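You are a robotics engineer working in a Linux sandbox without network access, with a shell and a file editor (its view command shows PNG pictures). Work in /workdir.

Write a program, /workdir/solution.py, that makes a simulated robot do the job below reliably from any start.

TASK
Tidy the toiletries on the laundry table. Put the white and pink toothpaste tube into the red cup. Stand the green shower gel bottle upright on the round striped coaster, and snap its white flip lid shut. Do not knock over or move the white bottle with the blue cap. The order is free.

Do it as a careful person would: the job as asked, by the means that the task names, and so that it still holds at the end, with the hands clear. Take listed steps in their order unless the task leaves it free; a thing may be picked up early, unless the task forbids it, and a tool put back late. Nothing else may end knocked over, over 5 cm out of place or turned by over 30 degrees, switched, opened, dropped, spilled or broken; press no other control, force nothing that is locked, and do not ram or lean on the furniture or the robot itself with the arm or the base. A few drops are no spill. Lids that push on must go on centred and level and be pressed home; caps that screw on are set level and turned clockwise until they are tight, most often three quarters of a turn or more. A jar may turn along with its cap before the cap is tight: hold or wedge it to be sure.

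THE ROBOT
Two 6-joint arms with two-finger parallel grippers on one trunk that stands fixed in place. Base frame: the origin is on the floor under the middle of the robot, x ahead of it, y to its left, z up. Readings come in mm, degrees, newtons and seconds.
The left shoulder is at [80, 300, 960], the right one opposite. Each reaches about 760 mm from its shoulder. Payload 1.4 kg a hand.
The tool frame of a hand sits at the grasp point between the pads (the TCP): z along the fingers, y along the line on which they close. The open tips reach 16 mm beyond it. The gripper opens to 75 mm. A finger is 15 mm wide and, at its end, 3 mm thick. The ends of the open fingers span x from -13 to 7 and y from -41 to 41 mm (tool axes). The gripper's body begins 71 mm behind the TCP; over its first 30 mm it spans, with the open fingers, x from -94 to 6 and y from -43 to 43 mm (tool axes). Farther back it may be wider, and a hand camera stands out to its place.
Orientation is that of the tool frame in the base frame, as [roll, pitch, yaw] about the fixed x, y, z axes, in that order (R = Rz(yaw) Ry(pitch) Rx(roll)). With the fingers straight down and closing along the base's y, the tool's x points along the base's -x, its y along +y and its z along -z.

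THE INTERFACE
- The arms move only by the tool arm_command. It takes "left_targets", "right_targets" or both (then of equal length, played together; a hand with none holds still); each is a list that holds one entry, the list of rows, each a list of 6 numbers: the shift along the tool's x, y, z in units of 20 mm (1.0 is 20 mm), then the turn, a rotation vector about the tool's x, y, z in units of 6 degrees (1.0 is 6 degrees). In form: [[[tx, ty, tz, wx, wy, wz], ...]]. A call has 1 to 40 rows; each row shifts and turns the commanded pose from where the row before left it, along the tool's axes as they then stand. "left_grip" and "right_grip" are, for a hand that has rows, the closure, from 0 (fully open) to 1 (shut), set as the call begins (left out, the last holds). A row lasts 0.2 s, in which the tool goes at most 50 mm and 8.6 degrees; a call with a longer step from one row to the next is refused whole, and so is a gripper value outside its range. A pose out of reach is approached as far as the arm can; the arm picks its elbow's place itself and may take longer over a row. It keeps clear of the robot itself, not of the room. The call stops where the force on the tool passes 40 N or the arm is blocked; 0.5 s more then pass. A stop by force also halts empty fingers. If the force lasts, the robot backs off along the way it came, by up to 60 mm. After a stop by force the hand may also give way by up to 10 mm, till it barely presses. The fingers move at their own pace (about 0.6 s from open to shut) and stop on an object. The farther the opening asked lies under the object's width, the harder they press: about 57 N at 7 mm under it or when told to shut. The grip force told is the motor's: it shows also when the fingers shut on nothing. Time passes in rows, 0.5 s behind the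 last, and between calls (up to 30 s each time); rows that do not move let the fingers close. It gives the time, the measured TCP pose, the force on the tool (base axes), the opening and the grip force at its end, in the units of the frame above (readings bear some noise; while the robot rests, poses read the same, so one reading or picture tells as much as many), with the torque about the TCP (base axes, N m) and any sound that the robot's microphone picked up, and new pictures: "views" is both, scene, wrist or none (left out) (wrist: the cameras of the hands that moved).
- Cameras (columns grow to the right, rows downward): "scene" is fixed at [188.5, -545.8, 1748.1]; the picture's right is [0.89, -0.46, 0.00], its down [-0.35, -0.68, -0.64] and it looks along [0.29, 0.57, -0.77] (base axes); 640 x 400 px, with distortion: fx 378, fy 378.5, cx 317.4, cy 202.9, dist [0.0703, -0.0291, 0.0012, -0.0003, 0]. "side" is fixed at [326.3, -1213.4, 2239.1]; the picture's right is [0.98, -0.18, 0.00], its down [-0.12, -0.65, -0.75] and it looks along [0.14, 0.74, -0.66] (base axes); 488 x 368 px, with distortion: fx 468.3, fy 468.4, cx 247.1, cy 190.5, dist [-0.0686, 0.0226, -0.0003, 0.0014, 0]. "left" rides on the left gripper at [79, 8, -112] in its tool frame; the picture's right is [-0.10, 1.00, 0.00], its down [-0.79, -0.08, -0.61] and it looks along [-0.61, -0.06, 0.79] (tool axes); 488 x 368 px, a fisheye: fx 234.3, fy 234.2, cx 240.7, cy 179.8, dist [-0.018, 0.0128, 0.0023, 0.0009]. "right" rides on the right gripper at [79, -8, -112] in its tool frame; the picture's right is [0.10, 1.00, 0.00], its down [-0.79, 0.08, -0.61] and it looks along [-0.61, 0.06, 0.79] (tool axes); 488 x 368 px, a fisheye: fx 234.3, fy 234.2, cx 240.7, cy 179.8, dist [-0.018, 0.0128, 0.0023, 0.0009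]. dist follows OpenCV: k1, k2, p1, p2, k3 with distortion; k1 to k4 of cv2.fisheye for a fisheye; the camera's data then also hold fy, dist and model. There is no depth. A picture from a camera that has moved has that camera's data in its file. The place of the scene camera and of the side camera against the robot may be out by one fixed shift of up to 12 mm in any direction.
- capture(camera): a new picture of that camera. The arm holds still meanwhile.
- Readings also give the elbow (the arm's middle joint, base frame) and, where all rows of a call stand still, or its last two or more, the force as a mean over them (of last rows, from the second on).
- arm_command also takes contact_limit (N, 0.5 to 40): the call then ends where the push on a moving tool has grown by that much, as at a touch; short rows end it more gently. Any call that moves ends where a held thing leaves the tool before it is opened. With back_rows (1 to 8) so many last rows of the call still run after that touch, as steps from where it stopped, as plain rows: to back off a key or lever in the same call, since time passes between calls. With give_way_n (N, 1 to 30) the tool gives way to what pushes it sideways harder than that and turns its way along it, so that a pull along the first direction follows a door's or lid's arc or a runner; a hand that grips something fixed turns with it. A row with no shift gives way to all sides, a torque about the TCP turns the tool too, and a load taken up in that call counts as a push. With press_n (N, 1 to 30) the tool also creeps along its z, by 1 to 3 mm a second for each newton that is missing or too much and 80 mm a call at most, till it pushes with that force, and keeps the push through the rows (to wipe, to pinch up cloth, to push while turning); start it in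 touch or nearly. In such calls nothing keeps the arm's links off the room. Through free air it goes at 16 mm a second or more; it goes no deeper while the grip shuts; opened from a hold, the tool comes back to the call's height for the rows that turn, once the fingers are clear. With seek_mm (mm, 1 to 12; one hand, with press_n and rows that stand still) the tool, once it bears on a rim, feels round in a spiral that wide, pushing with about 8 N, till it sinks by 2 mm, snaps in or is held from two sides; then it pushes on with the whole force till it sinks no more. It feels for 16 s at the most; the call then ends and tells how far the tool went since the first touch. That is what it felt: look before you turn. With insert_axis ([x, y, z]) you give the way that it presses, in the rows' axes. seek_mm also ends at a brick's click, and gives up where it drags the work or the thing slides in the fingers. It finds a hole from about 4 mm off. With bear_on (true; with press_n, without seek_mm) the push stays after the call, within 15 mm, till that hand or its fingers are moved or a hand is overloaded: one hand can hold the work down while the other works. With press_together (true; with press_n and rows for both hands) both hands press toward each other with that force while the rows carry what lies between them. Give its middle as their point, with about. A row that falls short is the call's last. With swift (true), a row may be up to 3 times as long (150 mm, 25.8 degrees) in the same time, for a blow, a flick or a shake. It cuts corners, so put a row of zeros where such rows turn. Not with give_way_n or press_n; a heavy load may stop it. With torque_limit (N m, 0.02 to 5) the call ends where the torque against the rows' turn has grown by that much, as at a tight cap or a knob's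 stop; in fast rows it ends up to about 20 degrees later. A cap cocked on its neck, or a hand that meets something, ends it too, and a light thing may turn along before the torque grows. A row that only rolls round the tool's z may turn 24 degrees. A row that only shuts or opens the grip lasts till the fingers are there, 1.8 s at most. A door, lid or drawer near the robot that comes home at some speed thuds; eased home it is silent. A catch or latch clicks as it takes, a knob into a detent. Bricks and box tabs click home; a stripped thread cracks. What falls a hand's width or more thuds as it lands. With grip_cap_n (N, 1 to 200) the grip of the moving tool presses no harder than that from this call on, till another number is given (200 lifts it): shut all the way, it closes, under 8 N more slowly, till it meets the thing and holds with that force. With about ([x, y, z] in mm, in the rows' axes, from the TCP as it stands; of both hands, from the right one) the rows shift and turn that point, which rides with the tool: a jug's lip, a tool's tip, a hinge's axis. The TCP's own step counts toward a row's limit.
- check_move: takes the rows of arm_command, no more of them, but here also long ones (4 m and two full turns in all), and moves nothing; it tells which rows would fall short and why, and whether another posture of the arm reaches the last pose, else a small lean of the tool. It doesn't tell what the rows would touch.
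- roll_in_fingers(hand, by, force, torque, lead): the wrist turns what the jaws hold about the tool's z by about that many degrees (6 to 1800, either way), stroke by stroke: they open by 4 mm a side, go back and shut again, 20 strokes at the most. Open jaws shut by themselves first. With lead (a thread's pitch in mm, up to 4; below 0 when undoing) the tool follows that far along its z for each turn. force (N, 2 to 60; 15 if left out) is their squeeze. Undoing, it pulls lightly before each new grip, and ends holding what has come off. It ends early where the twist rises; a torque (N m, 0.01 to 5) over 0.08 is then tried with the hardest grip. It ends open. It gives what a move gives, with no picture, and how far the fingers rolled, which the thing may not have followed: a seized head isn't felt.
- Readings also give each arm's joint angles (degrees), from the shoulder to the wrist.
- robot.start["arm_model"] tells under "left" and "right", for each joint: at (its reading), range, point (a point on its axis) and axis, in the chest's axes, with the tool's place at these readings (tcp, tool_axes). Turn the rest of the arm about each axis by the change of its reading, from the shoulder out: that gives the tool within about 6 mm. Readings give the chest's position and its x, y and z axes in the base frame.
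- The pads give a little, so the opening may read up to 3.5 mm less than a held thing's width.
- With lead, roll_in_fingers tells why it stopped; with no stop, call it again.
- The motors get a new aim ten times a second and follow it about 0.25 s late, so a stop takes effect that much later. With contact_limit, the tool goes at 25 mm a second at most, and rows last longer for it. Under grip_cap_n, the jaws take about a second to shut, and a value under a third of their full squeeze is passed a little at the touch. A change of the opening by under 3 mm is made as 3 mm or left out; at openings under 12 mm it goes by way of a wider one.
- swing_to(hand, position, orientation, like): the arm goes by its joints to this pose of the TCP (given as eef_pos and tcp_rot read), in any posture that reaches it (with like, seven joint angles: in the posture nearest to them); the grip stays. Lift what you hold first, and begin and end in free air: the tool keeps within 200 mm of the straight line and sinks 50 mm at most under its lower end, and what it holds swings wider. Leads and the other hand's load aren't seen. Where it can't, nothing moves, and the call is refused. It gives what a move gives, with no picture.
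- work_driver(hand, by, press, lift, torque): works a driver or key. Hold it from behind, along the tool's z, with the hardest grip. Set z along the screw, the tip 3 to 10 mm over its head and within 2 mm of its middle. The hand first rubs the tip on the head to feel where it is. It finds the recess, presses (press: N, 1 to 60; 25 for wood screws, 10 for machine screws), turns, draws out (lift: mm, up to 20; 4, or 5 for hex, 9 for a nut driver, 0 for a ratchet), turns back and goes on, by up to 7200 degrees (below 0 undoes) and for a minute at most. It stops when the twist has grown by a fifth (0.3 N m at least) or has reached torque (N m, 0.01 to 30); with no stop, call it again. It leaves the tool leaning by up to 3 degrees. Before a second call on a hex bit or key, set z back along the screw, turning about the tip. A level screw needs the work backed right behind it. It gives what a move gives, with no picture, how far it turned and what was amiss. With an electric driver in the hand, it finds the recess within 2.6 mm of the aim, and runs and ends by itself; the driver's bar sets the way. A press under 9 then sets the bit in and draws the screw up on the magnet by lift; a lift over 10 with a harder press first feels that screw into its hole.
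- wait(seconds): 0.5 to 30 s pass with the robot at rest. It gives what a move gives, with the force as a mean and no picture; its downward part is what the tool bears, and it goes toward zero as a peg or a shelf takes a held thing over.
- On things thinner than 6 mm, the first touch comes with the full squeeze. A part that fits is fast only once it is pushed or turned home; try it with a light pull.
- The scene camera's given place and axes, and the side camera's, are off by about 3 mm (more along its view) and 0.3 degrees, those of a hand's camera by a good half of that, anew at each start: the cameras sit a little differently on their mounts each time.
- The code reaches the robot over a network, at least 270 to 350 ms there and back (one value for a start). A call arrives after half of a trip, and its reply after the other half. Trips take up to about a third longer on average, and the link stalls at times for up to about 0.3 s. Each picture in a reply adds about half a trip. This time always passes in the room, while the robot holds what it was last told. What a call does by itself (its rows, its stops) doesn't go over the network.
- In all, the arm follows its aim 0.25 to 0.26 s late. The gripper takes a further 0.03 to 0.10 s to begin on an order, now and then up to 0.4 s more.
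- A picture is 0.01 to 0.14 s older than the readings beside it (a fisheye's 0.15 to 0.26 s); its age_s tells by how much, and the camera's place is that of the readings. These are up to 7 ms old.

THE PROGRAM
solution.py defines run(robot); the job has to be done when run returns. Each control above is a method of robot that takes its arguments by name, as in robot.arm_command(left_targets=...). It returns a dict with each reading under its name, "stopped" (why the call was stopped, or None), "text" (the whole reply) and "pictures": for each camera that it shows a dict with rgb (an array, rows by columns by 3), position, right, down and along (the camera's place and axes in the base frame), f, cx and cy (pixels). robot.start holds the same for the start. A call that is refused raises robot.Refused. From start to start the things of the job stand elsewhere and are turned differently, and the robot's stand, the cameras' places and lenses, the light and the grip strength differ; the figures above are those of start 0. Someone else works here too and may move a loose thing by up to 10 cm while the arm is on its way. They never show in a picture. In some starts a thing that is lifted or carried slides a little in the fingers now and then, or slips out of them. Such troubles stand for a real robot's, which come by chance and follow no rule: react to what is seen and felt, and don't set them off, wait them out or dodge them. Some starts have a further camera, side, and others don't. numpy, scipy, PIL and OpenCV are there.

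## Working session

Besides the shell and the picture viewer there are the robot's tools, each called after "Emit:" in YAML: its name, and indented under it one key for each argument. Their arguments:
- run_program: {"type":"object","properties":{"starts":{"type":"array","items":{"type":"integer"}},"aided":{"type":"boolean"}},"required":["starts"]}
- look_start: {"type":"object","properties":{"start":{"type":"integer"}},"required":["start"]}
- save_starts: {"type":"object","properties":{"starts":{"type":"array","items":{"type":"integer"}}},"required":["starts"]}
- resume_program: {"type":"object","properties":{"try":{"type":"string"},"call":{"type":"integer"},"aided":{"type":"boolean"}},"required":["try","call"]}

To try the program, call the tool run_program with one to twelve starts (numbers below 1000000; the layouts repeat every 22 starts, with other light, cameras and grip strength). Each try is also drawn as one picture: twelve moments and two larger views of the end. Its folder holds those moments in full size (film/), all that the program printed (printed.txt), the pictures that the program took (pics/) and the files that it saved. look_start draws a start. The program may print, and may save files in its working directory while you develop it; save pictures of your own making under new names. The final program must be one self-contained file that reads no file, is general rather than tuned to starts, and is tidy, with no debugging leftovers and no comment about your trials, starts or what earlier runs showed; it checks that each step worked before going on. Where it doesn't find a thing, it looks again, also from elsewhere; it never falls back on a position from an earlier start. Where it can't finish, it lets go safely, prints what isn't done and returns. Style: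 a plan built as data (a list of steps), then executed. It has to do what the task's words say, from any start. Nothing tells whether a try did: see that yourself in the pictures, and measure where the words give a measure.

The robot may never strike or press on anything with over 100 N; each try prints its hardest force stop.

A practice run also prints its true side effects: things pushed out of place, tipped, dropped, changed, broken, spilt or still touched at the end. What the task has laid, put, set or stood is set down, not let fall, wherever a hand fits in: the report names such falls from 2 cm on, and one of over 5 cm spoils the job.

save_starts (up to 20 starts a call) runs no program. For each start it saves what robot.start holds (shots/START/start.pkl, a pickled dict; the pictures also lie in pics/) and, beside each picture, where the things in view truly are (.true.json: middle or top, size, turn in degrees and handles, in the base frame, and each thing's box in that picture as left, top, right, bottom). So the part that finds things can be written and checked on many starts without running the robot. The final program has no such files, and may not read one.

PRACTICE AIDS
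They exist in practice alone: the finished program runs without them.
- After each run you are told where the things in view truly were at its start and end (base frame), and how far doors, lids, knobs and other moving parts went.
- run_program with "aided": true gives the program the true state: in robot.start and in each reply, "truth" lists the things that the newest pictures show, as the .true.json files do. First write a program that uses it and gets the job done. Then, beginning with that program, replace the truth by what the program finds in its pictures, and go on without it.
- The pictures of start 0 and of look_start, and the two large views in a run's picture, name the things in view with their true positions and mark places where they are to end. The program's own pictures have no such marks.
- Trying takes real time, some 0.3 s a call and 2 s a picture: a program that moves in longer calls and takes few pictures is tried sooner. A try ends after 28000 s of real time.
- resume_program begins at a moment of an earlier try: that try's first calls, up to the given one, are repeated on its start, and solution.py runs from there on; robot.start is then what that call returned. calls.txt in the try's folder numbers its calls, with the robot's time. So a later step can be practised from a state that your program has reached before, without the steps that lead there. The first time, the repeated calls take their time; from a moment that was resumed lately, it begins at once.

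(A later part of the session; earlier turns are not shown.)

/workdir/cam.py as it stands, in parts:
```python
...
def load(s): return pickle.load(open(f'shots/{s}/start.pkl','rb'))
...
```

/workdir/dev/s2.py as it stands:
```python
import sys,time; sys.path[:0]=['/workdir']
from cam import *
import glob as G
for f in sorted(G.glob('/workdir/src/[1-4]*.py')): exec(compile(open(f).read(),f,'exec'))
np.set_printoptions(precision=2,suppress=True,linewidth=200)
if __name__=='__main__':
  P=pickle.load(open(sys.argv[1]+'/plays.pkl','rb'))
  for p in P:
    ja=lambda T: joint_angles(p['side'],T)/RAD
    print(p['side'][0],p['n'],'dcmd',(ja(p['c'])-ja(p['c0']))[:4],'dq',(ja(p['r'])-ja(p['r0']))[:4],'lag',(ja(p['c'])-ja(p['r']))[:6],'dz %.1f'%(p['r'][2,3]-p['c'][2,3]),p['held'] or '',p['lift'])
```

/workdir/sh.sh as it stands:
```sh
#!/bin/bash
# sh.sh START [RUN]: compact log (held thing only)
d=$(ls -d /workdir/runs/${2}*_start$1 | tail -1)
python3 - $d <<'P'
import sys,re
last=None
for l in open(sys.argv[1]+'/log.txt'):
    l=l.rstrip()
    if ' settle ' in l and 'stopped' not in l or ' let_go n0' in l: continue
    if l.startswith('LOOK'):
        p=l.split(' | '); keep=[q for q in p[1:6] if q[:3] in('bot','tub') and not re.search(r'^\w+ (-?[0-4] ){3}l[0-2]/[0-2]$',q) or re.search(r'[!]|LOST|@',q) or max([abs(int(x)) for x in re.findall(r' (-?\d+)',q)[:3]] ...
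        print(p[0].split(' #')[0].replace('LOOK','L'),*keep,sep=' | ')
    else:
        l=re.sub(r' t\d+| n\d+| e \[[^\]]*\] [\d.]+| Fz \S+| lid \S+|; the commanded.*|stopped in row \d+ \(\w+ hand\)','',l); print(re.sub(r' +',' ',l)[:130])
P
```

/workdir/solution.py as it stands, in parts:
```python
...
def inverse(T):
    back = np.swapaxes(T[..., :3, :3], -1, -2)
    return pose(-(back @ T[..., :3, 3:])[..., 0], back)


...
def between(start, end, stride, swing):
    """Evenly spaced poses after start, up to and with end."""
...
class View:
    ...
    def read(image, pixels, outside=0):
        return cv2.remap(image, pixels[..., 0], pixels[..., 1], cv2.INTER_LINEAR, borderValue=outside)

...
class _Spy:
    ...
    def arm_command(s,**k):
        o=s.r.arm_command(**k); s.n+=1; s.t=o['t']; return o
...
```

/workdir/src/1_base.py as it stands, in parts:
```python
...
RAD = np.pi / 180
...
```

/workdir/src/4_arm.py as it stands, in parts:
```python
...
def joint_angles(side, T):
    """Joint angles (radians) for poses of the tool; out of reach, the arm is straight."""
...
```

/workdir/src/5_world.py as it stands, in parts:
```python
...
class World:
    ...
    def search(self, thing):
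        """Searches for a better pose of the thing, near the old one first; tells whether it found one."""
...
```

```bash
cd /workdir && export OPENBLAS_NUM_THREADS=1 && cat > dev/s3.py <<'E'
import sys; sys.path[:0]=['/workdir','/workdir/dev']
from s2 import *
P=pickle.load(open(sys.argv[1]+'/plays.pkl','rb'))
a,b=int(sys.argv[2]),int(sys.argv[3])
np.set_printoptions(precision=1,suppress=True,linewidth=200)
for p in P:
    if a<=p['n']<=b:
        ja=lambda T: joint_angles(p['side'],T)/RAD
        aim=p['aims'][-1] if len(p['aims']) else p['c0']
        print(p['side'][0],p['n'],'J234 %4.0f%4.0f%4.0f'%tuple(ja(aim)[1:4]),'lag %5.1f%5.1f%5.1f'%tuple((ja(p['r'])-ja(aim))[1:4]),'dz %4.0f'%(p['r'][2,3]-aim[2,3]),'Fz %5.1f'%p['F'][2],(p['held'] or ' ')[0],len(p['aims']),(p['st'] or '')[-30:-20])
E
python3 dev/s3.py runs/020_start15 300 445 | awk '{printf "%s\n",$0}' | head -100
```

```text
l 302 J234  -33  93  78 lag   0.3  0.1  0.4 dz   -2 Fz   1.6   16 
l 307 J234   -8 120  -8 lag  -0.6  0.5  0.6 dz   -2 Fz  -2.8   11 
l 311 J234   16 109 -33 lag  -1.4  0.5  1.1 dz    5 Fz  -0.5   4 
l 315 J234   17 109 -34 lag  -1.1  0.6  0.9 dz    2 Fz  -0.3   1 
l 316 J234   23 102 -32 lag  -1.0  0.4  0.1 dz    6 Fz  -1.1   4 
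l 317 J234   23 102 -32 lag  -1.0  0.5  0.3 dz    4 Fz   0.5   1 
l 318 J234   27  96 -31 lag  -0.8  0.4 -0.0 dz    4 Fz  -0.5   4 
l 319 J234   27  96 -31 lag  -0.8  0.5  0.1 dz    4 Fz  -1.4   1 
l 320 J234   27  96 -31 lag  -0.7  0.2  0.3 dz    4 Fz   1.2   0 
l 321 J234   24  92 -27 lag   1.4  0.7  1.7 dz  -25 Fz  -3.2 t 5 
l 322 J234   24  92 -27 lag   1.4  0.7  1.7 dz  -25 Fz  -3.6 t 0 
l 326 J234   25  83 -26 lag   0.0  0.7  2.1 dz  -15 Fz  -2.5 t 7 
l 327 J234   25  83 -26 lag   0.0  0.6  2.1 dz  -15 Fz  -2.0 t 0 
l 331 J234   48  42  -7 lag  -1.4  0.7 -0.2 dz   12 Fz  -6.1 t 7 
l 332 J234   48  42  -7 lag  -0.5  0.6  1.7 dz   -6 Fz  -6.7 t 0 
l 336 J234   49  40  -8 lag   0.6 -0.1  2.1 dz  -15 Fz  -4.7 t 1 
l 337 J234   49  40  -8 lag   1.8  0.0  2.3 dz  -32 Fz   1.1 t 1 
l 338 J234   48  40  -9 lag   2.6 -0.0  4.9 dz  -52 Fz  -2.7 t 1 d pose is 
l 339 J234   50  40  -4 lag  -0.0  0.1 -0.1 dz   -0 Fz  -1.6 t 0 
l 343 J234   49  39  -8 lag   1.1  0.2  0.9 dz  -19 Fz  -5.6 t 2 
l 344 J234   49  39  -8 lag   1.4  0.3  2.7 dz  -31 Fz   0.0 t 0 d pose is 
l 348 J234   50  38  -7 lag   0.4  1.1  2.1 dz  -23 Fz   0.8 t 1 d pose is 
l 349 J234   50  39  -5 lag   0.1 -0.2  0.2 dz   -0 Fz   0.8 t 0 
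l 353 J234   49  38  -8 lag   0.6  3.7  1.1 dz  -43 Fz  -0.1 t 1 d pose is 
l 354 J234   50  42  -7 lag   0.1 -0.1  1.8 dz   -9 Fz  -0.7 t 0 d pose is 
l 358 J234   12  98 -25 lag   1.7 -0.0 -0.1 dz  -16 Fz   0.9 t 9 
l 359 J234   12  98 -25 lag   1.8  0.5 -0.1 dz  -21 Fz   0.1 t 0 
l 363 J234   24  84  -9 lag  -0.7  2.1 -1.1 dz   -6 Fz  -1.9 t 3 
l 364 J234   24  84  -9 lag  -0.7  2.1 -1.1 dz   -6 Fz  -2.9 t 0 
l 368 J234   25  82  -7 lag  -0.7  2.1 -1.0 dz   -6 Fz  -3.1 t 1 
l 369 J234   25  82  -7 lag  -0.6  1.9 -1.0 dz   -6 Fz  -2.6 t 1 
l 370 J234   25  82  -7 lag  -0.6  1.9 -1.0 dz   -6 Fz  -2.6 t 1 
l 371 J234   25  86 -12 lag   0.1  0.3 -0.0 dz   -3 Fz   0.5 t 3 
l 372 J234   25  86 -11 lag   0.1  0.7 -0.4 dz   -5 Fz  -2.2 t 1 
l 373 J234   26  88 -13 lag  -0.0 -0.2 -1.1 dz    6 Fz   1.0 t 3 
l 374 J234   26  88 -14 lag  -0.0  0.0 -0.1 dz    0 Fz   0.7 t 1 
l 375 J234   26  88 -14 lag   0.0  0.3 -1.9 dz    5 Fz   0.5 t 0 
l 376 J234   11 103 -16 lag   0.8  0.3 -1.7 dz   -3 Fz   0.3   7 
l 380 J234   11 108 -22 lag   1.1 -0.3 -1.6 dz   -2 Fz   0.4   1 
l 384 J234   11 117 -38 lag   1.2 -0.4 -2.3 dz    2 Fz   1.4   1 
l 388 J234   10 117 -37 lag   1.7 -0.3 -3.2 dz    1 Fz  -0.3   1 
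l 389 J234   10 117 -37 lag   1.6 -0.4 -2.9 dz    0 Fz  -0.2   1 
l 390 J234   10 117 -37 lag   1.7 -0.4 -2.9 dz    0 Fz  -1.2   1 
l 391 J234   20 107 -36 lag   0.2  0.2 -3.1 dz    9 Fz   0.3   4 
l 392 J234   19 107 -35 lag   0.6 -0.0 -2.5 dz    5 Fz  -0.6   1 
l 393 J234   19 107 -35 lag   0.9 -0.3 -2.4 dz    3 Fz  -0.5   1 
l 394 J234   19 107 -35 lag   1.2 -0.5 -2.3 dz    2 Fz   0.0   1 
l 395 J234   25 100 -35 lag  -0.3  0.1 -2.3 dz   11 Fz  -1.0   3 
l 396 J234   25 100 -34 lag  -0.3  0.0 -2.6 dz   13 Fz   0.7   1 
l 397 J234   25 100 -34 lag  -0.2 -0.1 -2.6 dz   14 Fz   1.0   1 
l 398 J234   25 100 -34 lag  -0.1 -0.2 -2.7 dz   14 Fz   0.9   1 
l 399 J234   25 100 -34 lag  -0.1 -0.2 -2.6 dz   14 Fz   1.9   0 
l 400 J234   22  96 -32 lag   2.0  1.8  0.8 dz  -39 Fz  -1.6 t 5 d pose is 
l 401 J234   24  98 -31 lag   0.0 -0.0  0.0 dz   -0 Fz  -0.4 t 0 
l 405 J234   49  41 -10 lag  -1.4  0.4  0.2 dz   12 Fz  -8.0 t 10 
l 406 J234   49  41 -10 lag  -0.8 -0.2  1.1 dz    8 Fz  -6.6 t 0 
l 410 J234   51  36  -8 lag  -0.5  1.3  0.7 dz   -8 Fz  -4.3 t 1 
l 411 J234   51  36  -8 lag  -0.5  0.9  0.8 dz   -4 Fz  -5.8 t 0 
l 415 J234   53  32  -6 lag  -0.9  0.4  0.3 dz    6 Fz  -6.3 t 1 
l 416 J234   54  32  -5 lag  -0.9  0.3  0.9 dz    4 Fz  -3.1 t 1 
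l 417 J234   53  53 -27 lag   0.6 -1.8  4.2 dz  -10 Fz  -0.1 t 13 d pose is 
l 418 J234   54  51 -23 lag   0.0  0.0 -0.0 dz   -0 Fz  -0.5 t 0 
l 422 J234   54  51 -23 lag   0.0  0.1 -0.1 dz   -0 Fz  -0.5 t 0 
l 426 J234   54  51 -23 lag   0.1 -0.0  0.1 dz   -1 Fz  -0.1 t 0 
l 430 J234   54  51 -23 lag   0.0  0.2 -0.1 dz   -2 Fz   0.2 t 0 
l 434 J234   54  54 -28 lag   0.4 -2.0  6.3 dz  -14 Fz  -2.0 t 4 , as far a
l 435 J234   54  52 -22 lag   0.0 -0.0 -0.0 dz   -0 Fz  -2.3 t 1 
l 436 J234   54  52 -22 lag   0.2 -0.4 -1.0 dz    6 Fz  -1.7 t 0 
l 437 J234   36  82 -36 lag   1.0 -0.5 -1.3 dz   -1 Fz   0.5   7 
l 441 J234  -33  93  78 lag  -2.2  5.3 -3.3 dz  -13 Fz  -1.6   18 
```

```bash
cd /workdir && cat > /tmp/a.py <<'E'
import glob,re
for d in sorted(glob.glob('runs/01[89]*')+glob.glob('runs/020*')):
    o=[]
    for l in open(d+'/log.txt'):
        m=re.search(r'([lr])#(\d+) t\d+ (\w+) n\d+ \[ *(-?\d+) +(-?\d+) +(-?\d+)\] e \[([^\]]*)\].*op [\d.]+ [\d.]+ +([BT])\[(-?\d+), (-?\d+), (-?\d+)\]',l)
        if m and 'lid' not in m.group(3) and ' lift 0' not in l:
            e=[float(x) for x in m.group(7).split()]
            r=((int(m.group(4))-60)**2+(abs(int(m.group(5))-(300 if m.group(1)=='l' else -300)))**2)**.5
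            if m.group(3) in('travel','take_up'): o.append('%s%s r%d e%+.0f d%d'%(m.group(8),'^' if m.group(3)=='take_up' else '',r,e[2],int(m.group(6))-int(m.group(11))))
    print(d[5:],' | '.join(o)[:420])
E
python3 /tmp/a.py
```

```text
018_start1 B^ r477 e-5 d70 | B r476 e-6 d69 | B r501 e-2 d69 | T^ r657 e-3 d26 | T r658 e-10 d25 | T r661 e-12 d25 | T r663 e-15 d24 | T r661 e-14 d24
018_start10 B^ r540 e-8 d71 | B r629 e+3 d68 | B r735 e+5 d70 | T^ r569 e-11 d44 | T r630 e-3 d41 | T r720 e+2 d42
018_start5 B^ r524 e-4 d71 | B r591 e+1 d72 | B r679 e+3 d72 | T^ r518 e-9 d44 | T r611 e-3 d49 | T r682 e-3 d46
018_start7 B^ r552 e+2 d69 | B r525 e-9 d68 | B r529 e-2 d67 | T^ r438 e-8 d44 | T r589 e-3 d44 | T r704 e+5 d42
019_start11 B^ r437 e-2 d68 | B r496 e-1 d68 | B r597 e+2 d68 | T^ r710 e-8 d43 | T r623 e+1 d41 | T r693 e-2 d41
019_start13 B^ r481 e-4 d71 | B r508 e-2 d69 | T^ r514 e-10 d46 | T r602 e-2 d44 | T r579 e-11 d45
019_start14 B^ r512 e-4 d76 | B r637 e+1 d78 | T^ r556 e-11 d32 | T r622 e-1 d31 | T r653 e-3 d30
019_start15 B^ r535 e-4 d72 | B r525 e-0 d66 | B r545 e+1 d68 | T^ r546 e-12 d44 | T r642 e-2 d49 | T r705 e-8 d54
019_start16 B^ r487 e-3 d67 | B r530 e-7 d66 | B r561 e+1 d65 | T^ r589 e-13 d31 | T r614 e-2 d28 | T r690 e-1 d32
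019_start18 B^ r532 e-8 d73 | B r627 e+2 d70 | B r712 e+3 d72 | T^ r632 e-13 d31 | T r605 e-11 d28 | T r659 e-1 d27
019_start19 B^ r521 e+1 d69 | B r575 e+1 d69 | B r637 e+3 d70 | T^ r501 e-10 d30 | T r600 e-4 d28 | T r697 e-3 d28
019_start20 B^ r492 e-0 d70 | B r480 e-4 d70 | B r476 e-2 d70 | T^ r589 e-3 d31 | T r614 e-11 d32 | T r677 e-1 d30
020_start13 B^ r483 e+0 d72 | B r488 e-7 d72 | B^ r352 e-4 d3 | B r458 e-0 d8 | B r501 e-7 d11 | T^ r515 e-9 d46 | T r529 e-2 d44 | T r491 e-8 d93 | T r529 e-2 d91
020_start15 B^ r533 e-4 d70 | B r518 e-1 d64 | B^ r332 e-5 d3 | B r442 e-0 d74 | B r503 e-9 d86 | B r498 e-4 d81 | B^ r500 e+9 d101 | B^ r497 e+6 d100 | B r495 e-5 d100 | B^ r488 e-5 d71 | B^ r492 e-6 d70 | B r510 e-1 d66 | B r549 e-1 d66 | T^ r551 e-11 d45 | T r593 e-1 d42 | T^ r611 e-11 d45 | T r651 e-3 d41 | T r727 e+24 d88 | T r735 e+4 d44 | T r597 e-2 d27 | T r626 e+4 d44 | T r728 e+25 d95 | T r735 e+5 d54
020_start20 B^ r494 e+0 d70 | B r482 e-4 d70 | B^ r547 e-0 d14 | B r516 e+5 d15 | B r515 e+2 d16 | B r503 e-6 d16 | B^ r520 e+2 d24 | B r443 e-4 d85 | B r465 e-4 d87 | T^ r588 e-3 d30 | T r612 e-27 d27
020_start7 B^ r551 e-2 d68 | B r521 e-2 d65 | B^ r524 e-0 d5 | B r646 e+4 d11 | B r716 e-3 d11 | T^ r438 e-6 d46 | T r478 e-2 d44 | T r597 e-6 d70 | T r694 e+0 d75 | T r713 e-4 d72 | T^ r722 e-4 d31 | T r596 e-4 d28 | T r519 e-8 d28 | T^ r527 e-7 d34 | T r520 e-7 d34 | T^ r533 e-8 d38 | T r521 e-7 d37 | T^ r529 e-8 d37 | T r520 e-6 d35 | T^ r529 e-6 d35 | T r521 e-7 d34 | T^ r527 e-6 d36 | T r521 e-4 d35 | T^ r531 e-7 d37 | T r
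```

```bash
cd /workdir && export OPENBLAS_NUM_THREADS=1 && cat > /tmp/g.py <<'E'
import sys; sys.path[:0]=['/workdir','/workdir/dev']
from s2 import *
P=pickle.load(open('runs/020_start15/plays.pkl','rb'))
def rows(p,still):
    poses=[p['c0']]
    for aim in p['aims']: poses+=list(between(poses[-1],aim,45,8))
    poses=np.array(poses+[poses[-1]]*still); steps=inverse(poses[:-1])@poses[1:]
    return np.c_[steps[:,:3,3]/20,Rotation.from_matrix(steps[:,:3,:3]).as_rotvec(degrees=True)/6].round(6).tolist()
R={p['n']:rows(p,1) for p in P if p['n'] in(331,336,337,338)}
open('solution.py','w').write('''R=%r
def show(tag,r):
    T={t['name']:t for t in r.get('truth',[])}.get('toothpaste tube',{})
    print(tag,r['t'],r['left_eef_pos'],[r['left_joint angles'][i] for i in(1,3,4)],r['left_wrist_force'],T.get('centre'),T.get('tilt'),r['stopped'])
def run(robot):
    show('start',robot.start)
    show('331',robot.arm_command(left_targets=[R[331]]))
    for i in range(14): show('w',robot.wait(seconds=0.5))
    for i in range(6): show('z',robot.arm_command(left_targets=[[[0]*6]]))
    for n in (336,337,338): show(n,robot.arm_command(left_targets=[R[n]]))
    for i in range(4): show('w',robot.wait(seconds=0.5))
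'''%R)
print(np.round(R[331],2))
E
python3 /tmp/g.py
```

```text
[[-0.1   0.23  0.08 -0.27  0.09 -0.  ]
 [-0.54  0.62  0.29 -0.63 -0.14 -0.06]
 [-0.54  0.59  0.34 -0.63 -0.14 -0.07]
 [-0.21  0.32  0.61 -0.32 -0.07 -0.03]
 [ 0.12  0.03  0.84  0.   -0.    0.  ]
 [ 0.12  0.03  0.84  0.   -0.    0.  ]
 [ 0.12  0.03  0.84  0.   -0.    0.  ]
 [ 0.    0.    0.    0.    0.    0.  ]]
```

Emit:
resume_program:
  try: "020_start15"
  call: 330
  aided: true

```text
start 15: the program ran to its end; ended at 519 s after 28 calls; force stops 0; side effects: toothpaste tube is still touched; picture: runs/021_start15/film.png
truly, at the start (base frame, mm): toothpaste tube middle [431.0, -101.0, 982.0], turned -81.0 degrees; glazed cup middle [720.0, -67.0, 945.0], turned -28.0 degrees; shower gel bottle middle [512.0, 34.0, 988.0], turned -79.0 degrees; beaded coaster middle [598.0, 328.0, 904.0], turned -13.0 degrees; shower gel bottle flip lid middle [528.0, 37.0, 1097.0], turned to 70.0 degrees (shut 0.0, open 150.0); cream cleaner middle [856.0, 179.0, 1003.0], turned 68.0 degrees; spray bottle middle [400.0, -540.0, 1035.0], turned -90.0 degrees; laundry table left drawer middle [466.0, 232.0, 798.0], slid to 0.0 (shut 0.0, open 270.0); laundry table right drawer middle [466.0, -273.0, 798.0], slid to 0.0 (shut 0.0, open 270.0); fuse box cover middle [380.0, 534.0, 1357.0], turned to -0.0 degrees (shut 0.0, open 100.0); fuse box main breaker middle [264.0, 550.0, 1381.0], turned to 28.0 degrees (shut -28.0, open 28.0)
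truly, at the end (base frame, mm): toothpaste tube middle [701.0, -56.0, 1079.0], turned -29.0 degrees; glazed cup middle [720.0, -67.0, 945.0], turned -28.0 degrees; shower gel bottle middle [597.0, 329.0, 996.0], turned -23.0 degrees; beaded coaster middle [598.0, 328.0, 904.0], turned -13.0 degrees; shower gel bottle flip lid middle [597.0, 329.0, 1088.0], turned to -0.0 degrees (shut 0.0, open 150.0); cream cleaner middle [856.0, 179.0, 1003.0], turned 68.0 degrees; spray bottle trigger middle [400.0, -503.0, 1125.0], turned to -0.0 degrees (shut 0.0, open 20.0); cream cleaner flip lid middle [856.0, 179.0, 1110.0], turned to -0.0 degrees (shut 0.0, open 150.0); spray bottle middle [400.0, -540.0, 1035.0], turned -90.0 degrees; iron heat dial middle [700.0, -415.0, 979.0], turned to 0.0 degrees (shut 0.0, open 270.0); laundry table right drawer middle [466.0, -273.0, 798.0], slid to 0.0 (shut 0.0, open 270.0); buttons drawer middle [794.0, -333.0, 1384.0], slid to 0.0 (shut 0.0, open 122.0); iron middle [700.0, -400.0, 976.0], turned -90.0 degrees; patches drawer middle [794.0, -333.0, 1456.0], slid to 0.0 (shut 0.0, open 122.0)
truly, parts that move: shower gel bottle flip lid turns from 0 (shut) to 150 (open) degrees: 70 at the start, -0 to 70 on the way, -0 at the end; laundry table left drawer slides from 0 (shut) to 270 (open) mm: 0 at the start, 0 to 0 on the way, 0 at the end; laundry table right drawer slides from 0 (shut) to 270 (open) mm: 0 at the start, 0 to 0 on the way, 0 at the end; fuse box cover turns from 0 (shut) to 100 (open) degrees: -0 at the start, -0 to -0 on the way, -0 at the end; fuse box main breaker turns from -28 (shut) to 28 (open) degrees: 28 at the start, 28 to 28 on the way, 28 at the end; cream cleaner flip lid turns from 0 (shut)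 to 150 (open) degrees: -0 at the start, -0 to -0 on the way, -0 at the end; iron heat dial turns from 0 (shut) to 270 (open) degrees: 0 at the start, 0 to 0 on the way, 0 at the end; buttons drawer slides from 0 (shut) to 122 (open) mm: 0 at the start, 0 to 0 on the way, 0 at the end
3, 5.4, -5.8] [694.0, -57.0, 1097.0] 8 None
w 488.7 [668.4, -50.0, 1186.7] [47.2, 42.1, -6.1] [-10.6, 5.9, -5.8] [695.0, -57.0, 1097.0] 8 None
w 490.1 [668.4, -49.9, 1186.7] [47.2, 42.1, -6.1] [-11.8, 5.3, -5.2] [695.0, -57.0, 1097.0] 8 None
w 491.4 [668.5, -49.9, 1186.6] [47.3, 42.1, -6.1] [-10.3, 5.6, -5.0] [695.0, -57.0, 1097.0] 8 None
w 492.7 [668.6, -49.9, 1186.6] [47.3, 42.1, -6.1] [-9.7, 5.1, -5.2] [695.0, -57.0, 1097.0] 8 None
w 494.1 [668.6, -49.9, 1186.6] [47.3, 42.0, -6.1] [-10.1, 4.7, -5.5] [695.0, -57.0, 1097.0] 8 None
w 495.4 [668.7, -49.8, 1186.6] [47.3, 42.0, -6.1] [-9.8, 5.5, -4.7] [695.0, -57.0, 1097.0] 8 None
w 496.7 [668.7, -49.8, 1186.6] [47.3, 42.0, -6.1] [-8.8, 4.8, -4.6] [695.0, -57.0, 1097.0] 8 None
w 498.1 [668.8, -49.8, 1186.4] [47.3, 42.0, -6.1] [-8.4, 5.5, -5.0] [695.0, -56.0, 1097.0] 8 None
w 499.4 [668.8, -49.8, 1186.4] [47.3, 42.0, -6.1] [-8.5, 4.9, -5.1] [695.0, -56.0, 1097.0] 8 None
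w 500.7 [668.9, -49.7, 1186.4] [47.4, 42.0, -6.1] [-8.6, 5.2, -5.8] [695.0, -56.0, 1097.0] 8 None
w 502.1 [668.9, -49.7, 1186.3] [47.4, 41.9, -6.1] [-8.6, 4.7, -5.2] [695.0, -56.0, 1097.0] 8 None
w 503.4 [669.0, -49.7, 1186.3] [47.4, 41.9, -6.1] [-7.6, 4.7, -3.9] [695.0, -56.0, 1097.0] 8 None
z 504.4 [669.0, -49.7, 1186.3] [47.4, 41.9, -6.0] [-9.3, 4.3, -4.3] [695.0, -56.0, 1097.0] 8 None
z 505.5 [669.1, -49.7, 1186.2] [47.4, 41.9, -6.0] [-7.8, 5.4, -2.6] [695.0, -56.0, 1097.0] 8 None
z 506.5 [669.1, -49.6, 1186.2] [47.4, 41.9, -6.0] [-7.5, 4.9, -4.4] [695.0, -56.0, 1097.0] 8 None
z 507.6 [669.1, -49.6, 1186.2] [47.4, 41.9, -6.0] [-7.7, 3.7, -4.4] [695.0, -56.0, 1097.0] 8 None
z 508.6 [669.2, -49.6, 1186.1] [47.4, 41.9, -6.0] [-8.3, 3.6, -3.8] [695.0, -56.0, 1096.0] 8 None
z 509.6 [669.2, -49.6, 1186.1] [47.4, 41.9, -6.0] [-7.1, 4.8, -3.8] [695.0, -56.0, 1096.0] 8 None
336 510.9 [676.1, -51.4, 1173.3] [49.4, 40.7, -6.2] [-10.2, 4.7, -6.4] [701.0, -56.0, 1083.0] 7 None
337 512.1 [676.1, -51.2, 1179.2] [49.7, 39.4, -6.0] [3.1, -1.9, 0.7] [701.0, -57.0, 1088.0] 8 None
338 513.4 [676.4, -50.9, 1171.5] [49.4, 41.0, -6.3] [10.0, -5.5, 0.4] [701.0, -56.0, 1078.0] 7 None
w 514.7 [676.4, -50.9, 1171.5] [49.4, 41.0, -6.3] [9.5, -4.9, 0.8] [701.0, -56.0, 1078.0] 7 None
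w 516.0 [676.3, -50.8, 1171.6] [49.3, 41.0, -6.3] [9.8, -5.9, 1.6] [701.0, -56.0, 1079.0] 7 None
w 517.4 [676.3, -50.8, 1171.7] [49.3, 41.0, -6.3] [9.7, -5.9, 1.0] [701.0, -56.0, 1079.0] 7 None
w 518.7 [676.3, -50.8, 1171.8] [49.3, 41.0, -6.3] [9.3, -5.7, 1.9] [701.0, -56.0, 1079.0] 7 None
```

```bash
cd /workdir && head -4 runs/021_start15/printed.txt; grep -n "^R=" solution.py | cut -c1-50; python3 - <<'E'
exec(open('/workdir/solution.py').read())
for n in (336,337,338): print(n,R[n])
E
sed -n 328,345p runs/020_start15/calls.txt
```

```text
start 482.1 [582.6, -42.0, 1148.6] [25.4, 84.0, -23.8] [-4.3, 2.2, -1.6] [613.0, -50.0, 1063.0] 6 None
331 484.7 [664.9, -48.2, 1203.7] [46.2, 42.6, -8.0] [-14.5, 8.3, -6.5] [695.0, -57.0, 1073.0] 5 None
w 486.0 [668.2, -50.1, 1186.7] [47.2, 42.2, -6.1] [-11.4, 6.8, -5.0] [694.0, -57.0, 1097.0] 8 None
w 487.4 [668.3, -50.0, 1186.7] [47.2, 42.2, -6.1] [-10.3, 5.4, -5.8] [694.0, -57.0, 1097.0] 8 None
1:R={331: [[-0.100974, 0.228772, 0.080752, -0.2715
336 [[0.199493, 0.110102, 0.245921, -0.059696, -0.091048, 0.020432], [0.0, 0.0, 0.0, 0.0, 0.0, 0.0]]
337 [[-0.30583, -0.03224, -0.051889, 0.031062, -0.123355, 0.032921], [0.0, 0.0, 0.0, 0.0, 0.0, 0.0]]
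338 [[-0.754813, -0.032754, -0.113031, 0.059898, -0.22911, 0.036298], [0.0, 0.0, 0.0, 0.0, 0.0, 0.0]]
328 481.1 s capture
329 481.6 s capture
330 482.1 s capture
331 486.1 s arm_command
332 487.5 s arm_command
333 487.9 s capture
334 488.4 s capture
335 488.9 s capture
336 491.3 s arm_command
337 492.6 s arm_command
338 494.3 s arm_command
339 495.8 s arm_command
340 496.1 s capture
341 496.6 s capture
342 497.1 s capture
343 499.9 s arm_command
344 501.9 s arm_command
345 502.2 s capture
```

```bash
cd /workdir && python3 - <<'E'
s=open('solution.py').read()
s=s[:s.index('def show')]+'''
def show(tag,r):
    T={t['name']:t for t in r.get('truth',[])}.get('toothpaste tube',{})
    print(tag,r['t'],r['left_eef_pos'][2],[r['left_joint angles'][i] for i in(1,3,4)],T.get('centre')[2],T.get('tilt'),r['stopped'] or '')
def run(robot):
    Z=[0]*6
    show('331',robot.arm_command(left_targets=[R[331]+[Z]*5]))
    for still in (0,1,4):
        for n in (1,4):
            for d in (1,-1): show('%d %d %+d'%(still,n,d),robot.arm_command(left_targets=[[[d*0.75/n,0,0,0,0,0]]*n+[Z]*still]))
    for i in range(3): show('z',robot.arm_command(left_targets=[[[0]*6]]))
'''
open('solution.py','w').write(s)
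E
```

```text
(no output)
```

Emit:
resume_program:
  try: "020_start15"
  call: 330
  aided: true

```text
start 15: the program ran to its end; ended at 511 s after 16 calls; force stops 0; side effects: toothpaste tube is still touched; picture: runs/022_start15/film.png
truly, at the start (base frame, mm): toothpaste tube middle [431.0, -101.0, 982.0], turned -81.0 degrees; glazed cup middle [720.0, -67.0, 945.0], turned -28.0 degrees; shower gel bottle middle [512.0, 34.0, 988.0], turned -79.0 degrees; beaded coaster middle [598.0, 328.0, 904.0], turned -13.0 degrees; shower gel bottle flip lid middle [528.0, 37.0, 1097.0], turned to 70.0 degrees (shut 0.0, open 150.0); cream cleaner middle [856.0, 179.0, 1003.0], turned 68.0 degrees; spray bottle middle [400.0, -540.0, 1035.0], turned -90.0 degrees; laundry table left drawer middle [466.0, 232.0, 798.0], slid to 0.0 (shut 0.0, open 270.0); laundry table right drawer middle [466.0, -273.0, 798.0], slid to 0.0 (shut 0.0, open 270.0); fuse box cover middle [380.0, 534.0, 1357.0], turned to -0.0 degrees (shut 0.0, open 100.0); fuse box main breaker middle [264.0, 550.0, 1381.0], turned to 28.0 degrees (shut -28.0, open 28.0)
truly, at the end (base frame, mm): toothpaste tube middle [703.0, -60.0, 1018.0], turned -29.0 degrees; glazed cup middle [720.0, -67.0, 945.0], turned -28.0 degrees; shower gel bottle middle [597.0, 329.0, 996.0], turned -23.0 degrees; beaded coaster middle [598.0, 328.0, 904.0], turned -13.0 degrees; shower gel bottle flip lid middle [597.0, 329.0, 1088.0], turned to -0.0 degrees (shut 0.0, open 150.0); cream cleaner middle [856.0, 179.0, 1003.0], turned 68.0 degrees; spray bottle trigger middle [400.0, -503.0, 1125.0], turned to -0.0 degrees (shut 0.0, open 20.0); cream cleaner flip lid middle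 [856.0, 179.0, 1110.0], turned to -0.0 degrees (shut 0.0, open 150.0); spray bottle middle [400.0, -540.0, 1035.0], turned -90.0 degrees; iron heat dial middle [700.0, -415.0, 979.0], turned to 0.0 degrees (shut 0.0, open 270.0); iron middle [700.0, -400.0, 976.0], turned -90.0 degrees; laundry table right drawer middle [466.0, -273.0, 798.0], slid to 0.0 (shut 0.0, open 270.0); buttons drawer middle [794.0, -333.0, 1384.0], slid to 0.0 (shut 0.0, open 122.0)
truly, parts that move: shower gel bottle flip lid turns from 0 (shut) to 150 (open) degrees: 70 at the start, -0 to 70 on the way, -0 at the end; laundry table left drawer slides from 0 (shut) to 270 (open) mm: 0 at the start, 0 to 0 on the way, 0 at the end; laundry table right drawer slides from 0 (shut) to 270 (open) mm: 0 at the start, 0 to 0 on the way, 0 at the end; fuse box cover turns from 0 (shut) to 100 (open) degrees: -0 at the start, -0 to -0 on the way, -0 at the end; fuse box main breaker turns from -28 (shut) to 28 (open) degrees: 28 at the start, 28 to 28 on the way, 28 at the end; spray bottle trigger turns from 0 (shut) to 20 (open) degrees: -0 at the start, -0 to -0 on the way, -0 at the end; cream cleaner flip lid turns from 0 (shut) to 150 (open) degrees: -0 at the start, -0 to -0 on the way, -0 at the end; iron heat dial turns from 0 (shut) to 270 (open) degrees: 0 at the start, 0 to 0 on the way, 0 at the end
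331 485.7 1185.9 [47.2, 42.3, -6.1] 1097.0 8 
0 1 +1 486.8 1155.7 [48.4, 45.2, -8.3] 1065.0 5 
0 1 -1 487.8 1182.8 [47.6, 41.9, -5.7] 1092.0 7 
0 4 +1 490.0 1139.3 [48.9, 46.1, -7.4] 1046.0 7 stopped in row 4 (left hand): the arm was blocked; the commanded pose is now the measured one
0 4 -1 491.6 1151.6 [49.6, 41.2, -2.6] 1058.0 7 
1 1 +1 492.8 1121.9 [50.8, 44.1, -5.0] 1026.0 6 
1 1 -1 494.1 1149.4 [49.7, 41.2, -2.3] 1055.0 10 
1 4 +1 496.4 1103.1 [50.7, 46.4, -4.8] 1009.0 12 stopped in row 5 (left hand): the arm was blocked; the commanded pose is now the measured one
1 4 -1 498.3 1116.0 [50.9, 42.4, -0.4] 1021.0 12 
4 1 +1 500.1 1086.1 [51.9, 46.9, -5.3] 990.0 11 
4 1 -1 502.5 1108.3 [50.8, 44.0, -1.4] 1013.0 18 
4 4 +1 504.9 1092.2 [51.5, 45.8, -3.4] 996.0 17 
4 4 -1 507.4 1114.4 [51.9, 40.9, 0.3] 1018.0 18 
z 508.4 1114.4 [51.9, 40.9, 0.3] 1018.0 18 
z 509.4 1114.4 [51.9, 40.9, 0.3] 1018.0 18 
z 510.5 1114.5 [51.9, 40.8, 0.3] 1018.0 18
```

```bash
cd /workdir
cat > /tmp/a.py <<'E'
import glob,re
from collections import Counter
C=Counter()
for d in sorted(glob.glob('runs/01[89]*')+glob.glob('runs/020*')):
    held=None;o=[]
    for l in open(d+'/log.txt'):
        if not l.startswith('LOOK'):
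            m=re.search(r'op [\d.]+ [\d.]+ +([BT])\[',l); held=m.group(1) if m and 'lid n' not in l else None
        elif held:
            q=[x for x in l.split(' | ') if x.startswith('bot' if held=='B' else 'tub')][0]
            C[d[5:8],held,q[3]]+=1
            if q[3]!=' ': o.append(l.split()[0]+' '+q)
    if o: print(d,o[:8])
print(C)
E
python3 /tmp/a.py; ./sh.sh 7 020 | sed -n '/KNOCK tube/,+32p'
```

```text
runs/019_start11 ['LOOK8 bot? 0 -2 1 l4/0', 'LOOK9 bot? 1 1 2 l4/1', 'LOOK10 bot? 2 2 2 l2/6']
runs/019_start13 ['LOOK9 bot? 3 2 1 l1/1']
runs/019_start15 ['LOOK11 bot? 3 3 -1 l2/1', 'LOOK12 bot? 5 5 -2 l1/1']
runs/019_start20 ['LOOK8 bot? -1 -4 2 l1/0', 'LOOK9 bot? -1 -4 2 l2/1', 'LOOK10 bot? -1 -2 0 l1/1']
runs/020_start13 ['LOOK16 bot? 3 0 -3 l16/17']
runs/020_start15 ['LOOK19 bot? 3 1 1 l28/27', 'LOOK20 bot? 4 3 -3 l2/2', 'LOOK21 bot? 5 5 -5 l2/2', 'LOOK22 bot? 6 6 -7 l1/1']
runs/020_start7 ['LOOK22 tub? -26 -23 26 l23/21', 'LOOK23 tub? -30 -14 19 l8/8']
Counter({('020', 'T', ' '): 49, ('020', 'B', ' '): 27, ('019', 'T', ' '): 24, ('018', 'T', ' '): 14, ('019', 'B', ' '): 13, ('018', 'B', ' '): 12, ('019', 'B', '?'): 9, ('020', 'B', '?'): 5, ('020', 'T', '?'): 2})
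KNOCK tube toward 315 f 0.14 1
 r#147 travel [ 520 -169 1047] lift 1 op 14.7 13.2 T[515, -172, 1003] y30 tilt 1
 r#148 set_down [ 556 -207 1035] lift 1 op 14.7 12.7 T[540, -195, 996] y31 tilt 25
 r#150 set_down [ 522 -236 1056] lift 1 op 74.5 0.1 T[538, -214, 978] y28 tilt 34
L22 | tub? -26 -23 26 l23/21
 r#157 travel [ 641 -159 1113] lift 1 op 7.0 38.4 T[674, -142, 1043] y18 tilt 8
L23 | tub? -30 -14 19 l8/8
 r#163 travel [ 729 -114 1141] lift 1 op 7.0 37.4 T[736, -114, 1066] y16 tilt 21
L24 | tub -4 -1 -1 l14/22
 r#168 travel [ 747 -106 1160] lift 1 op 7.0 37.9 T[768, -103, 1088] y13 tilt 9
L25 | tub 2 -0 -0 l10/9
L26 | tub 2 -0 -0 l10/9
L27 | tub 2 0 -1 l9/9
L28 | tub 2 0 -1 l9/9
L29 | tub 2 0 -1 l9/9
 r#189 carry [ 747 -106 1152] lift 0 op 7.0 37.4 T[766, -102, 1080] y13 tilt 11 : the force on the tool changed by as much as was 
 r#192 let_go [ 688 -122 1145] lift 0 op 46.9 0.1
L30
 r#196 travel [ 691 -115 1030] lift 0 op 74.9 0.1
L31
 r#203 take_up [ 731 -110 1027] lift 0 op 74.9 0.1
 r#207 take_up [ 755 -104 1025] lift 0 op 74.9 0.1
 r#212 take_up [ 755 -104 1033] lift 1 op 18.2 15.6 T[752, -104, 1002] y12 tilt 1
L32
 r#217 travel [ 598 -43 1030] lift 1 op 18.2 15.7 T[597, -45, 1002] y14 tilt 2
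L33
 r#222 travel [ 486 -3 1028] lift 1 op 18.2 15.5 T[485, -6, 1000] y15 tilt 1
L34
 r#230 set_down [ 487 -6 1016] lift 1 op 18.2 16.0 T[483, -7, 988] y15 tilt 2
 r#234 set_down [ 487 -6 1010] lift 0 op 18.2 15.6 T[484, -6, 983] y15 tilt 2
 r#237 let_go [ 431 -17 1019] lift 0 op 58.4 0.0
L35
 r#241 travel [ 429 -14 1025] lift 0 op 74.9 0.1
```

```bash
cd /workdir && for s in 7 15 20 13; do echo "== $s"; cat runs/020_start$s/printed.txt | cut -c1-170 | uniq -c | head -30; done; cat dev/t2.py; cat dev/replay.py | head -50
```

```text
== 7
      1 stand the gel bottle on the coaster: the bottle has slipped out of the fingers
      5 while carrying the tube: the tube can't be put down as it is held
      1 Not done: put the toothpaste tube into the cup
== 15
      1 stand the gel bottle on the coaster: the bottle has slipped out of the fingers
      4 while carrying the bottle: no clear way for the left arm
      1 while carrying the bottle: the left arm stopped: stopped in row 2 (left hand): the held thing left the tool; the commanded pose is now the measured one
      1 stand the gel bottle on the coaster: the bottle has slipped out of the fingers
      1 while carrying the bottle: the left arm stopped: stopped in row 9 (left hand): the held thing left the tool; the commanded pose is now the measured one
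      1 stand the gel bottle on the coaster: the bottle has slipped out of the fingers
      1 while carrying the tube: the left arm stopped: stopped in row 5 (left hand): the held thing left the tool; the commanded pose is now the measured one
      1 put the toothpaste tube into the cup: the tube has slipped out of the fingers
      3 while carrying the tube: the left arm stopped: stopped in row 2 (left hand): the arm was blocked; the commanded pose is now the measured one
      1 while carrying the tube: the left arm stopped: stopped in row 14 (left hand): the arm was blocked; the commanded pose is now the measured one
      4 while carrying the tube: no clear way for the left arm
      1 All done.
== 20
      1 stand the gel bottle on the coaster: the bottle has slipped out of the fingers
      4 stand the gel bottle on the coaster: no arm can take the bottle
      1 put the toothpaste tube into the cup: the tube has slipped out of the fingers
      9 put the toothpaste tube into the cup: no arm can take the tube
      1 Not done: put the toothpaste tube into the cup
== 13
      1 stand the gel bottle on the coaster: the bottle has slipped out of the fingers
      1 All done.
# offline: plans from true places for saved starts
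import sys,time; sys.path[:0]=['/workdir']
from cam import *
import glob as G
for f in sorted(G.glob('/workdir/src/[1-9]*.py')): exec(compile(open(f).read(),f,'exec'))
np.set_printoptions(precision=1,suppress=True,linewidth=200)
NAMES={'bottle':'shower gel bottle','tube':'toothpaste tube','cup':'glazed cup','coaster':'beaded coaster','cleaner':'cream cleaner'}
class R0:
    def __init__(s,d): s.start=d
def hd(arm,T): 
    z=T[:3,2]; return '%s h%4.0f d%3.0f'%(arm.side[0],(bearing(z)-bearing(T[:3,3]-arm.base)+180)%360-180,-np.degrees(np.arcsin(z[2])))
def true_world(s):
    d=load(s); T=truth(s); w=World(R0(d))
    for n,t in w.things.items(): t.pose=pose(T[NAMES[n]]['centre'][:2]+[900],turn('z',T[NAMES[n]]['yaw']))
    w.things['bottle'].lid=70; room=Room(w); room.note_table(); return w,room
if __name__=='__main__':
  for s in range(int(sys.argv[1]),int(sys.argv[2])):
    w,room=true_world(s); t0=time.process_time(); o='%2d'%s
    for a in w.arms.values():
        g=pose(a.base+[200,0,170],pointing(0,50))
        try: o+=' park%d'%len(room.way(a,g,75))
        except Trouble as e: o+=' NOPARK'
        a.reading=g
    B=w.things['bottle']; p=cheapest(presses(room,B)); assert cheapest(folds(room,B))
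    if p: T=p[1]; o+=' | lid '+hd(p[0],T)+' %2.0fN'%(MOST_WIND_UP/abs(levers(p[0].side,T,FINGERTIP)/STIFFNESS).max())
    else: o+=' | NOPUSH'
    B.lid=0
    for t,goal in ((B,on_coaster),(w.things['tube'],in_cup)):
        c=best_carry(room,t,goal)
        if not c: o+=' | %s NONE'%t.name; continue
        a=c.arm; grip=inverse(c.grasp)@t.pose; r=best_release(room,a,t,grip,goal(room,a,t),c.grasp); home=a.reading
        o+=' | %s c%3.0f %s -> %s'%(t.name[:3],c.cost,hd(a,c.grasp),hd(a,r.final))
        try:
            n=len(room.way(a,backed(c.grasp,STAND_OFF),75)); a.reading=shifted(c.grasp,HOVER*UP); a.held,a.grip=t,grip
            way=room.way(a,r.entry,20); o+=' way %d,%d up%3.0f'%(n,len(way),max(T[2,3] for T in way)-c.grasp[2,3])
        except Trouble as e: o+=' NOWAY'
        a.held=None; a.reading=home; t.pose=r.final@grip; o+=' lean%2.0f lw%2.0f'%(t.lean,min(a.leeway(r.final),a.leeway(r.entry)))
    print(o,'%.1fs'%(time.process_time()-t0))
# replay.py RUNDIR|START [look numbers]: re-runs looks from their snapshots with the present code
import sys,time; sys.path[:0]=['/workdir']
from cam import *
import glob as G, copy
for f in sorted(G.glob('/workdir/src/[1-9]*.py')): exec(compile(open(f).read(),f,'exec'))
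exec(open('/workdir/dev/xlib.py').read())
src=open('/workdir/dev/log.py').read(); exec(src[src.index('def errs'):src.index('_look=World')])
class R0:
    def __init__(s,d): s.start=d
def restore(d,l,drop=()):
    st={'pictures':{c:pic(f'{d}/pics/000_{c}.png') for c in ('scene','side','left','right') if G.glob(f'{d}/pics/000_{c}.png')}}
    for a in ('left','right'): st.update({a+'_eef_pos':[300,0,900],a+'_tcp_rot':[0,0,0],a+'_opening':75})
    w=World(R0(st)); b=l['before']; w.doubt=b['doubt'].copy()
    for c in w.cameras: c.pose=b['cams'][c.name].copy()
    for n,t in w.things.items(): vars(t).update(copy.deepcopy(b['things'][n]))
    for n,a in w.arms.items():
        vars(a).update(copy.deepcopy(b['arms'][n])); a.held=a.held and w.things[a.held]
    w.cameras=[c for c in w.cameras if c.name not in drop]
    return w
def relook(d,l,drop=()):
    w=restore(d,l,drop); w.look(*[w.arms[a] for a in l['arms']],pictures={c:pic(f) for c,f in l['files'].items()}); return w
def overlay(w,out,k=2):
    ims=[]
    for v in w.views.values():
        im=cv2.resize(np.ascontiguousarray(v.lens['rgb'][:,:,::-1]),None,fx=k,fy=k,interpolation=cv2.INTER_CUBIC)
        for t in w.known:
            P,o,off,sure,ln,_=v.edges(t,w.known,3)
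            if len(P):
                for (x,y),su,of in zip(v.pixels(P),sure,off): cv2.circle(im,(int((x+.5)*k),int((y+.5)*k)),1,(0,255,0) if su>.3 and abs(of)<1.5 else (0,0,255),-1)
        ims.append(im)
    if out: sheet(ims,2,out)
    return ims
if __name__=='__main__':
    d=sys.argv[1] if '/' in sys.argv[1] else rundir(sys.argv[1]); L=looks(d)
    for k in [int(a) for a in sys.argv[2:] if a.isdigit()] or range(len(L)):
        t0=time.process_time(); w=relook(d,L[k],['side'] if 'x' in sys.argv else ()); print(k,''.join(a[0] for a in L[k]['arms']),'%.1fs'%(time.process_time()-t0),errs(w,L[k]['truth']))
        if 'v' in sys.argv: overlay(w,'/workdir/viz/o.png',1.4)
        if 'm' in sys.argv:
            for t in w.known: print('    ',t.name,[(*(int(x) for x in v.match(t,w.known)),*(int(x) for x in v.colour_match(t,w.known))) for v in w.views.values()])
```

```bash
cd /workdir && python3 - <<'E'
s=open('solution.py').read()
s=s[:s.index('def show')]+'''
def show(tag,r):
    print(tag,r['t'],r['left_eef_pos'],r['left_tcp_rot'],r['stopped'] or '')
    return r
def run(robot):
    Z=[0]*6
    r=show('start',robot.start)
    for k in range(3):
        P,Rr=list(r['left_eef_pos']),list(r['left_tcp_rot'])
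        try: r=show('swing',robot.swing_to(hand='left',position=P,orientation=Rr,like=list(r['left_joint angles'])))
        except robot.Refused as e: print('REF',e)
        if k==0: print([l for l in r['text'].split('\\n') if not l.startswith(('left_','right_','chest'))])
        r=show('z',robot.arm_command(left_targets=[[Z]*2]))
        r=show('up',robot.arm_command(left_targets=[[[-0.5,0,0,0,0,0]]*3+[Z]*2]))
        r=show('dn',robot.arm_command(left_targets=[[[0.5,0,0,0,0,0]]*3+[Z]*2]))
        r=show('up',robot.arm_command(left_targets=[[[-0.5,0,0,0,0,0]]*3+[Z]*2]))
'''
open('solution.py','w').write(s)
E
```

```text
(no output)
```

Emit:
resume_program:
  try: "020_start15"
  call: 330
  aided: true

```text
start 15: the program ran to its end; ended at 506 s after 15 calls; force stops 0; side effects: toothpaste tube is still touched; picture: runs/023_start15/film.png
truly, at the start (base frame, mm): toothpaste tube middle [431.0, -101.0, 982.0], turned -81.0 degrees; glazed cup middle [720.0, -67.0, 945.0], turned -28.0 degrees; shower gel bottle middle [512.0, 34.0, 988.0], turned -79.0 degrees; beaded coaster middle [598.0, 328.0, 904.0], turned -13.0 degrees; shower gel bottle flip lid middle [528.0, 37.0, 1097.0], turned to 70.0 degrees (shut 0.0, open 150.0); cream cleaner middle [856.0, 179.0, 1003.0], turned 68.0 degrees; spray bottle middle [400.0, -540.0, 1035.0], turned -90.0 degrees; laundry table left drawer middle [466.0, 232.0, 798.0], slid to 0.0 (shut 0.0, open 270.0); laundry table right drawer middle [466.0, -273.0, 798.0], slid to 0.0 (shut 0.0, open 270.0); fuse box cover middle [380.0, 534.0, 1357.0], turned to -0.0 degrees (shut 0.0, open 100.0); fuse box main breaker middle [264.0, 550.0, 1381.0], turned to 28.0 degrees (shut -28.0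, open 28.0)
truly, at the end (base frame, mm): toothpaste tube middle [601.0, -43.0, 1103.0], turned -40.0 degrees; glazed cup middle [720.0, -67.0, 945.0], turned -28.0 degrees; shower gel bottle middle [597.0, 329.0, 996.0], turned -23.0 degrees; beaded coaster middle [598.0, 328.0, 904.0], turned -13.0 degrees; shower gel bottle flip lid middle [597.0, 329.0, 1088.0], turned to -0.0 degrees (shut 0.0, open 150.0); cream cleaner middle [856.0, 179.0, 1003.0], turned 68.0 degrees; spray bottle trigger middle [400.0, -503.0, 1125.0], turned to -0.0 degrees (shut 0.0, open 20.0); spray bottle middle [400.0, -540.0, 1035.0], turned -90.0 degrees; cream cleaner flip lid middle [856.0, 179.0, 1110.0], turned to -0.0 degrees (shut 0.0, open 150.0); laundry table right drawer middle [466.0, -273.0, 798.0], slid to 0.0 (shut 0.0, open 270.0); iron heat dial middle [700.0, -415.0, 979.0], turned to 0.0 degrees (shut 0.0, open 270.0); buttons drawer middle [794.0, -333.0, 1384.0], slid to 0.0 (shut 0.0, open 122.0); iron middle [700.0, -400.0, 976.0], turned -90.0 degrees
truly, parts that move: shower gel bottle flip lid turns from 0 (shut) to 150 (open) degrees: 70 at the start, -0 to 70 on the way, -0 at the end; laundry table left drawer slides from 0 (shut) to 270 (open) mm: 0 at the start, 0 to 0 on the way, 0 at the end; laundry table right drawer slides from 0 (shut) to 270 (open) mm: 0 at the start, 0 to 0 on the way, 0 at the end; fuse box cover turns from 0 (shut) to 100 (open) degrees: -0 at the start, -0 to -0 on the way, -0 at the end; fuse box main breaker turns from -28 (shut) to 28 (open) degrees: 28 at the start, 28 to 28 on the way, 28 at the end; spray bottle trigger turns from 0 (shut) to 20 (open) degrees: -0 at the start, -0 to -0 on the way, -0 at the end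; cream cleaner flip lid turns from 0 (shut) to 150 (open) degrees: -0 at the start, -0 to -0 on the way, -0 at the end; iron heat dial turns from 0 (shut) to 270 (open) degrees: 0 at the start, 0 to 0 on the way, 0 at the end
start 482.1 [582.8, -41.9, 1148.6] [-11.7, 85.5, -53.3] 
swing 483.3 [581.1, -42.8, 1139.7] [-27.6, 87.1, -69.3] 
['t: 483.3']
z 484.6 [581.6, -42.1, 1139.3] [-28.4, 87.1, -70.0] 
up 486.4 [581.8, -40.7, 1154.4] [-55.6, 88.0, -97.2] 
dn 488.2 [581.4, -41.4, 1136.5] [-42.1, 87.7, -83.7] 
up 490.1 [581.8, -40.8, 1153.9] [-57.9, 88.0, -99.5] 
swing 491.1 [580.0, -41.5, 1146.6] [-101.8, 88.0, -143.5] 
z 492.4 [580.6, -41.0, 1146.6] [-102.7, 87.9, -144.4] 
up 494.2 [580.0, -39.5, 1172.3] [-112.7, 87.7, -154.3] 
dn 496.1 [580.4, -40.9, 1140.7] [-125.9, 87.2, -167.5] 
up 497.9 [580.1, -39.7, 1169.0] [-115.2, 87.7, -156.8] 
swing 499.0 [578.8, -39.5, 1161.0] [-136.6, 86.4, -178.2] 
z 500.2 [578.6, -39.6, 1160.5] [-137.4, 86.3, -179.1] 
up 502.1 [578.7, -38.0, 1188.4] [-138.0, 86.3, -179.6] 
dn 503.9 [581.3, -40.1, 1141.5] [-149.2, 84.2, 169.2] 
up 505.7 [578.6, -39.2, 1188.4] [-137.3, 86.3, -178.9]
```

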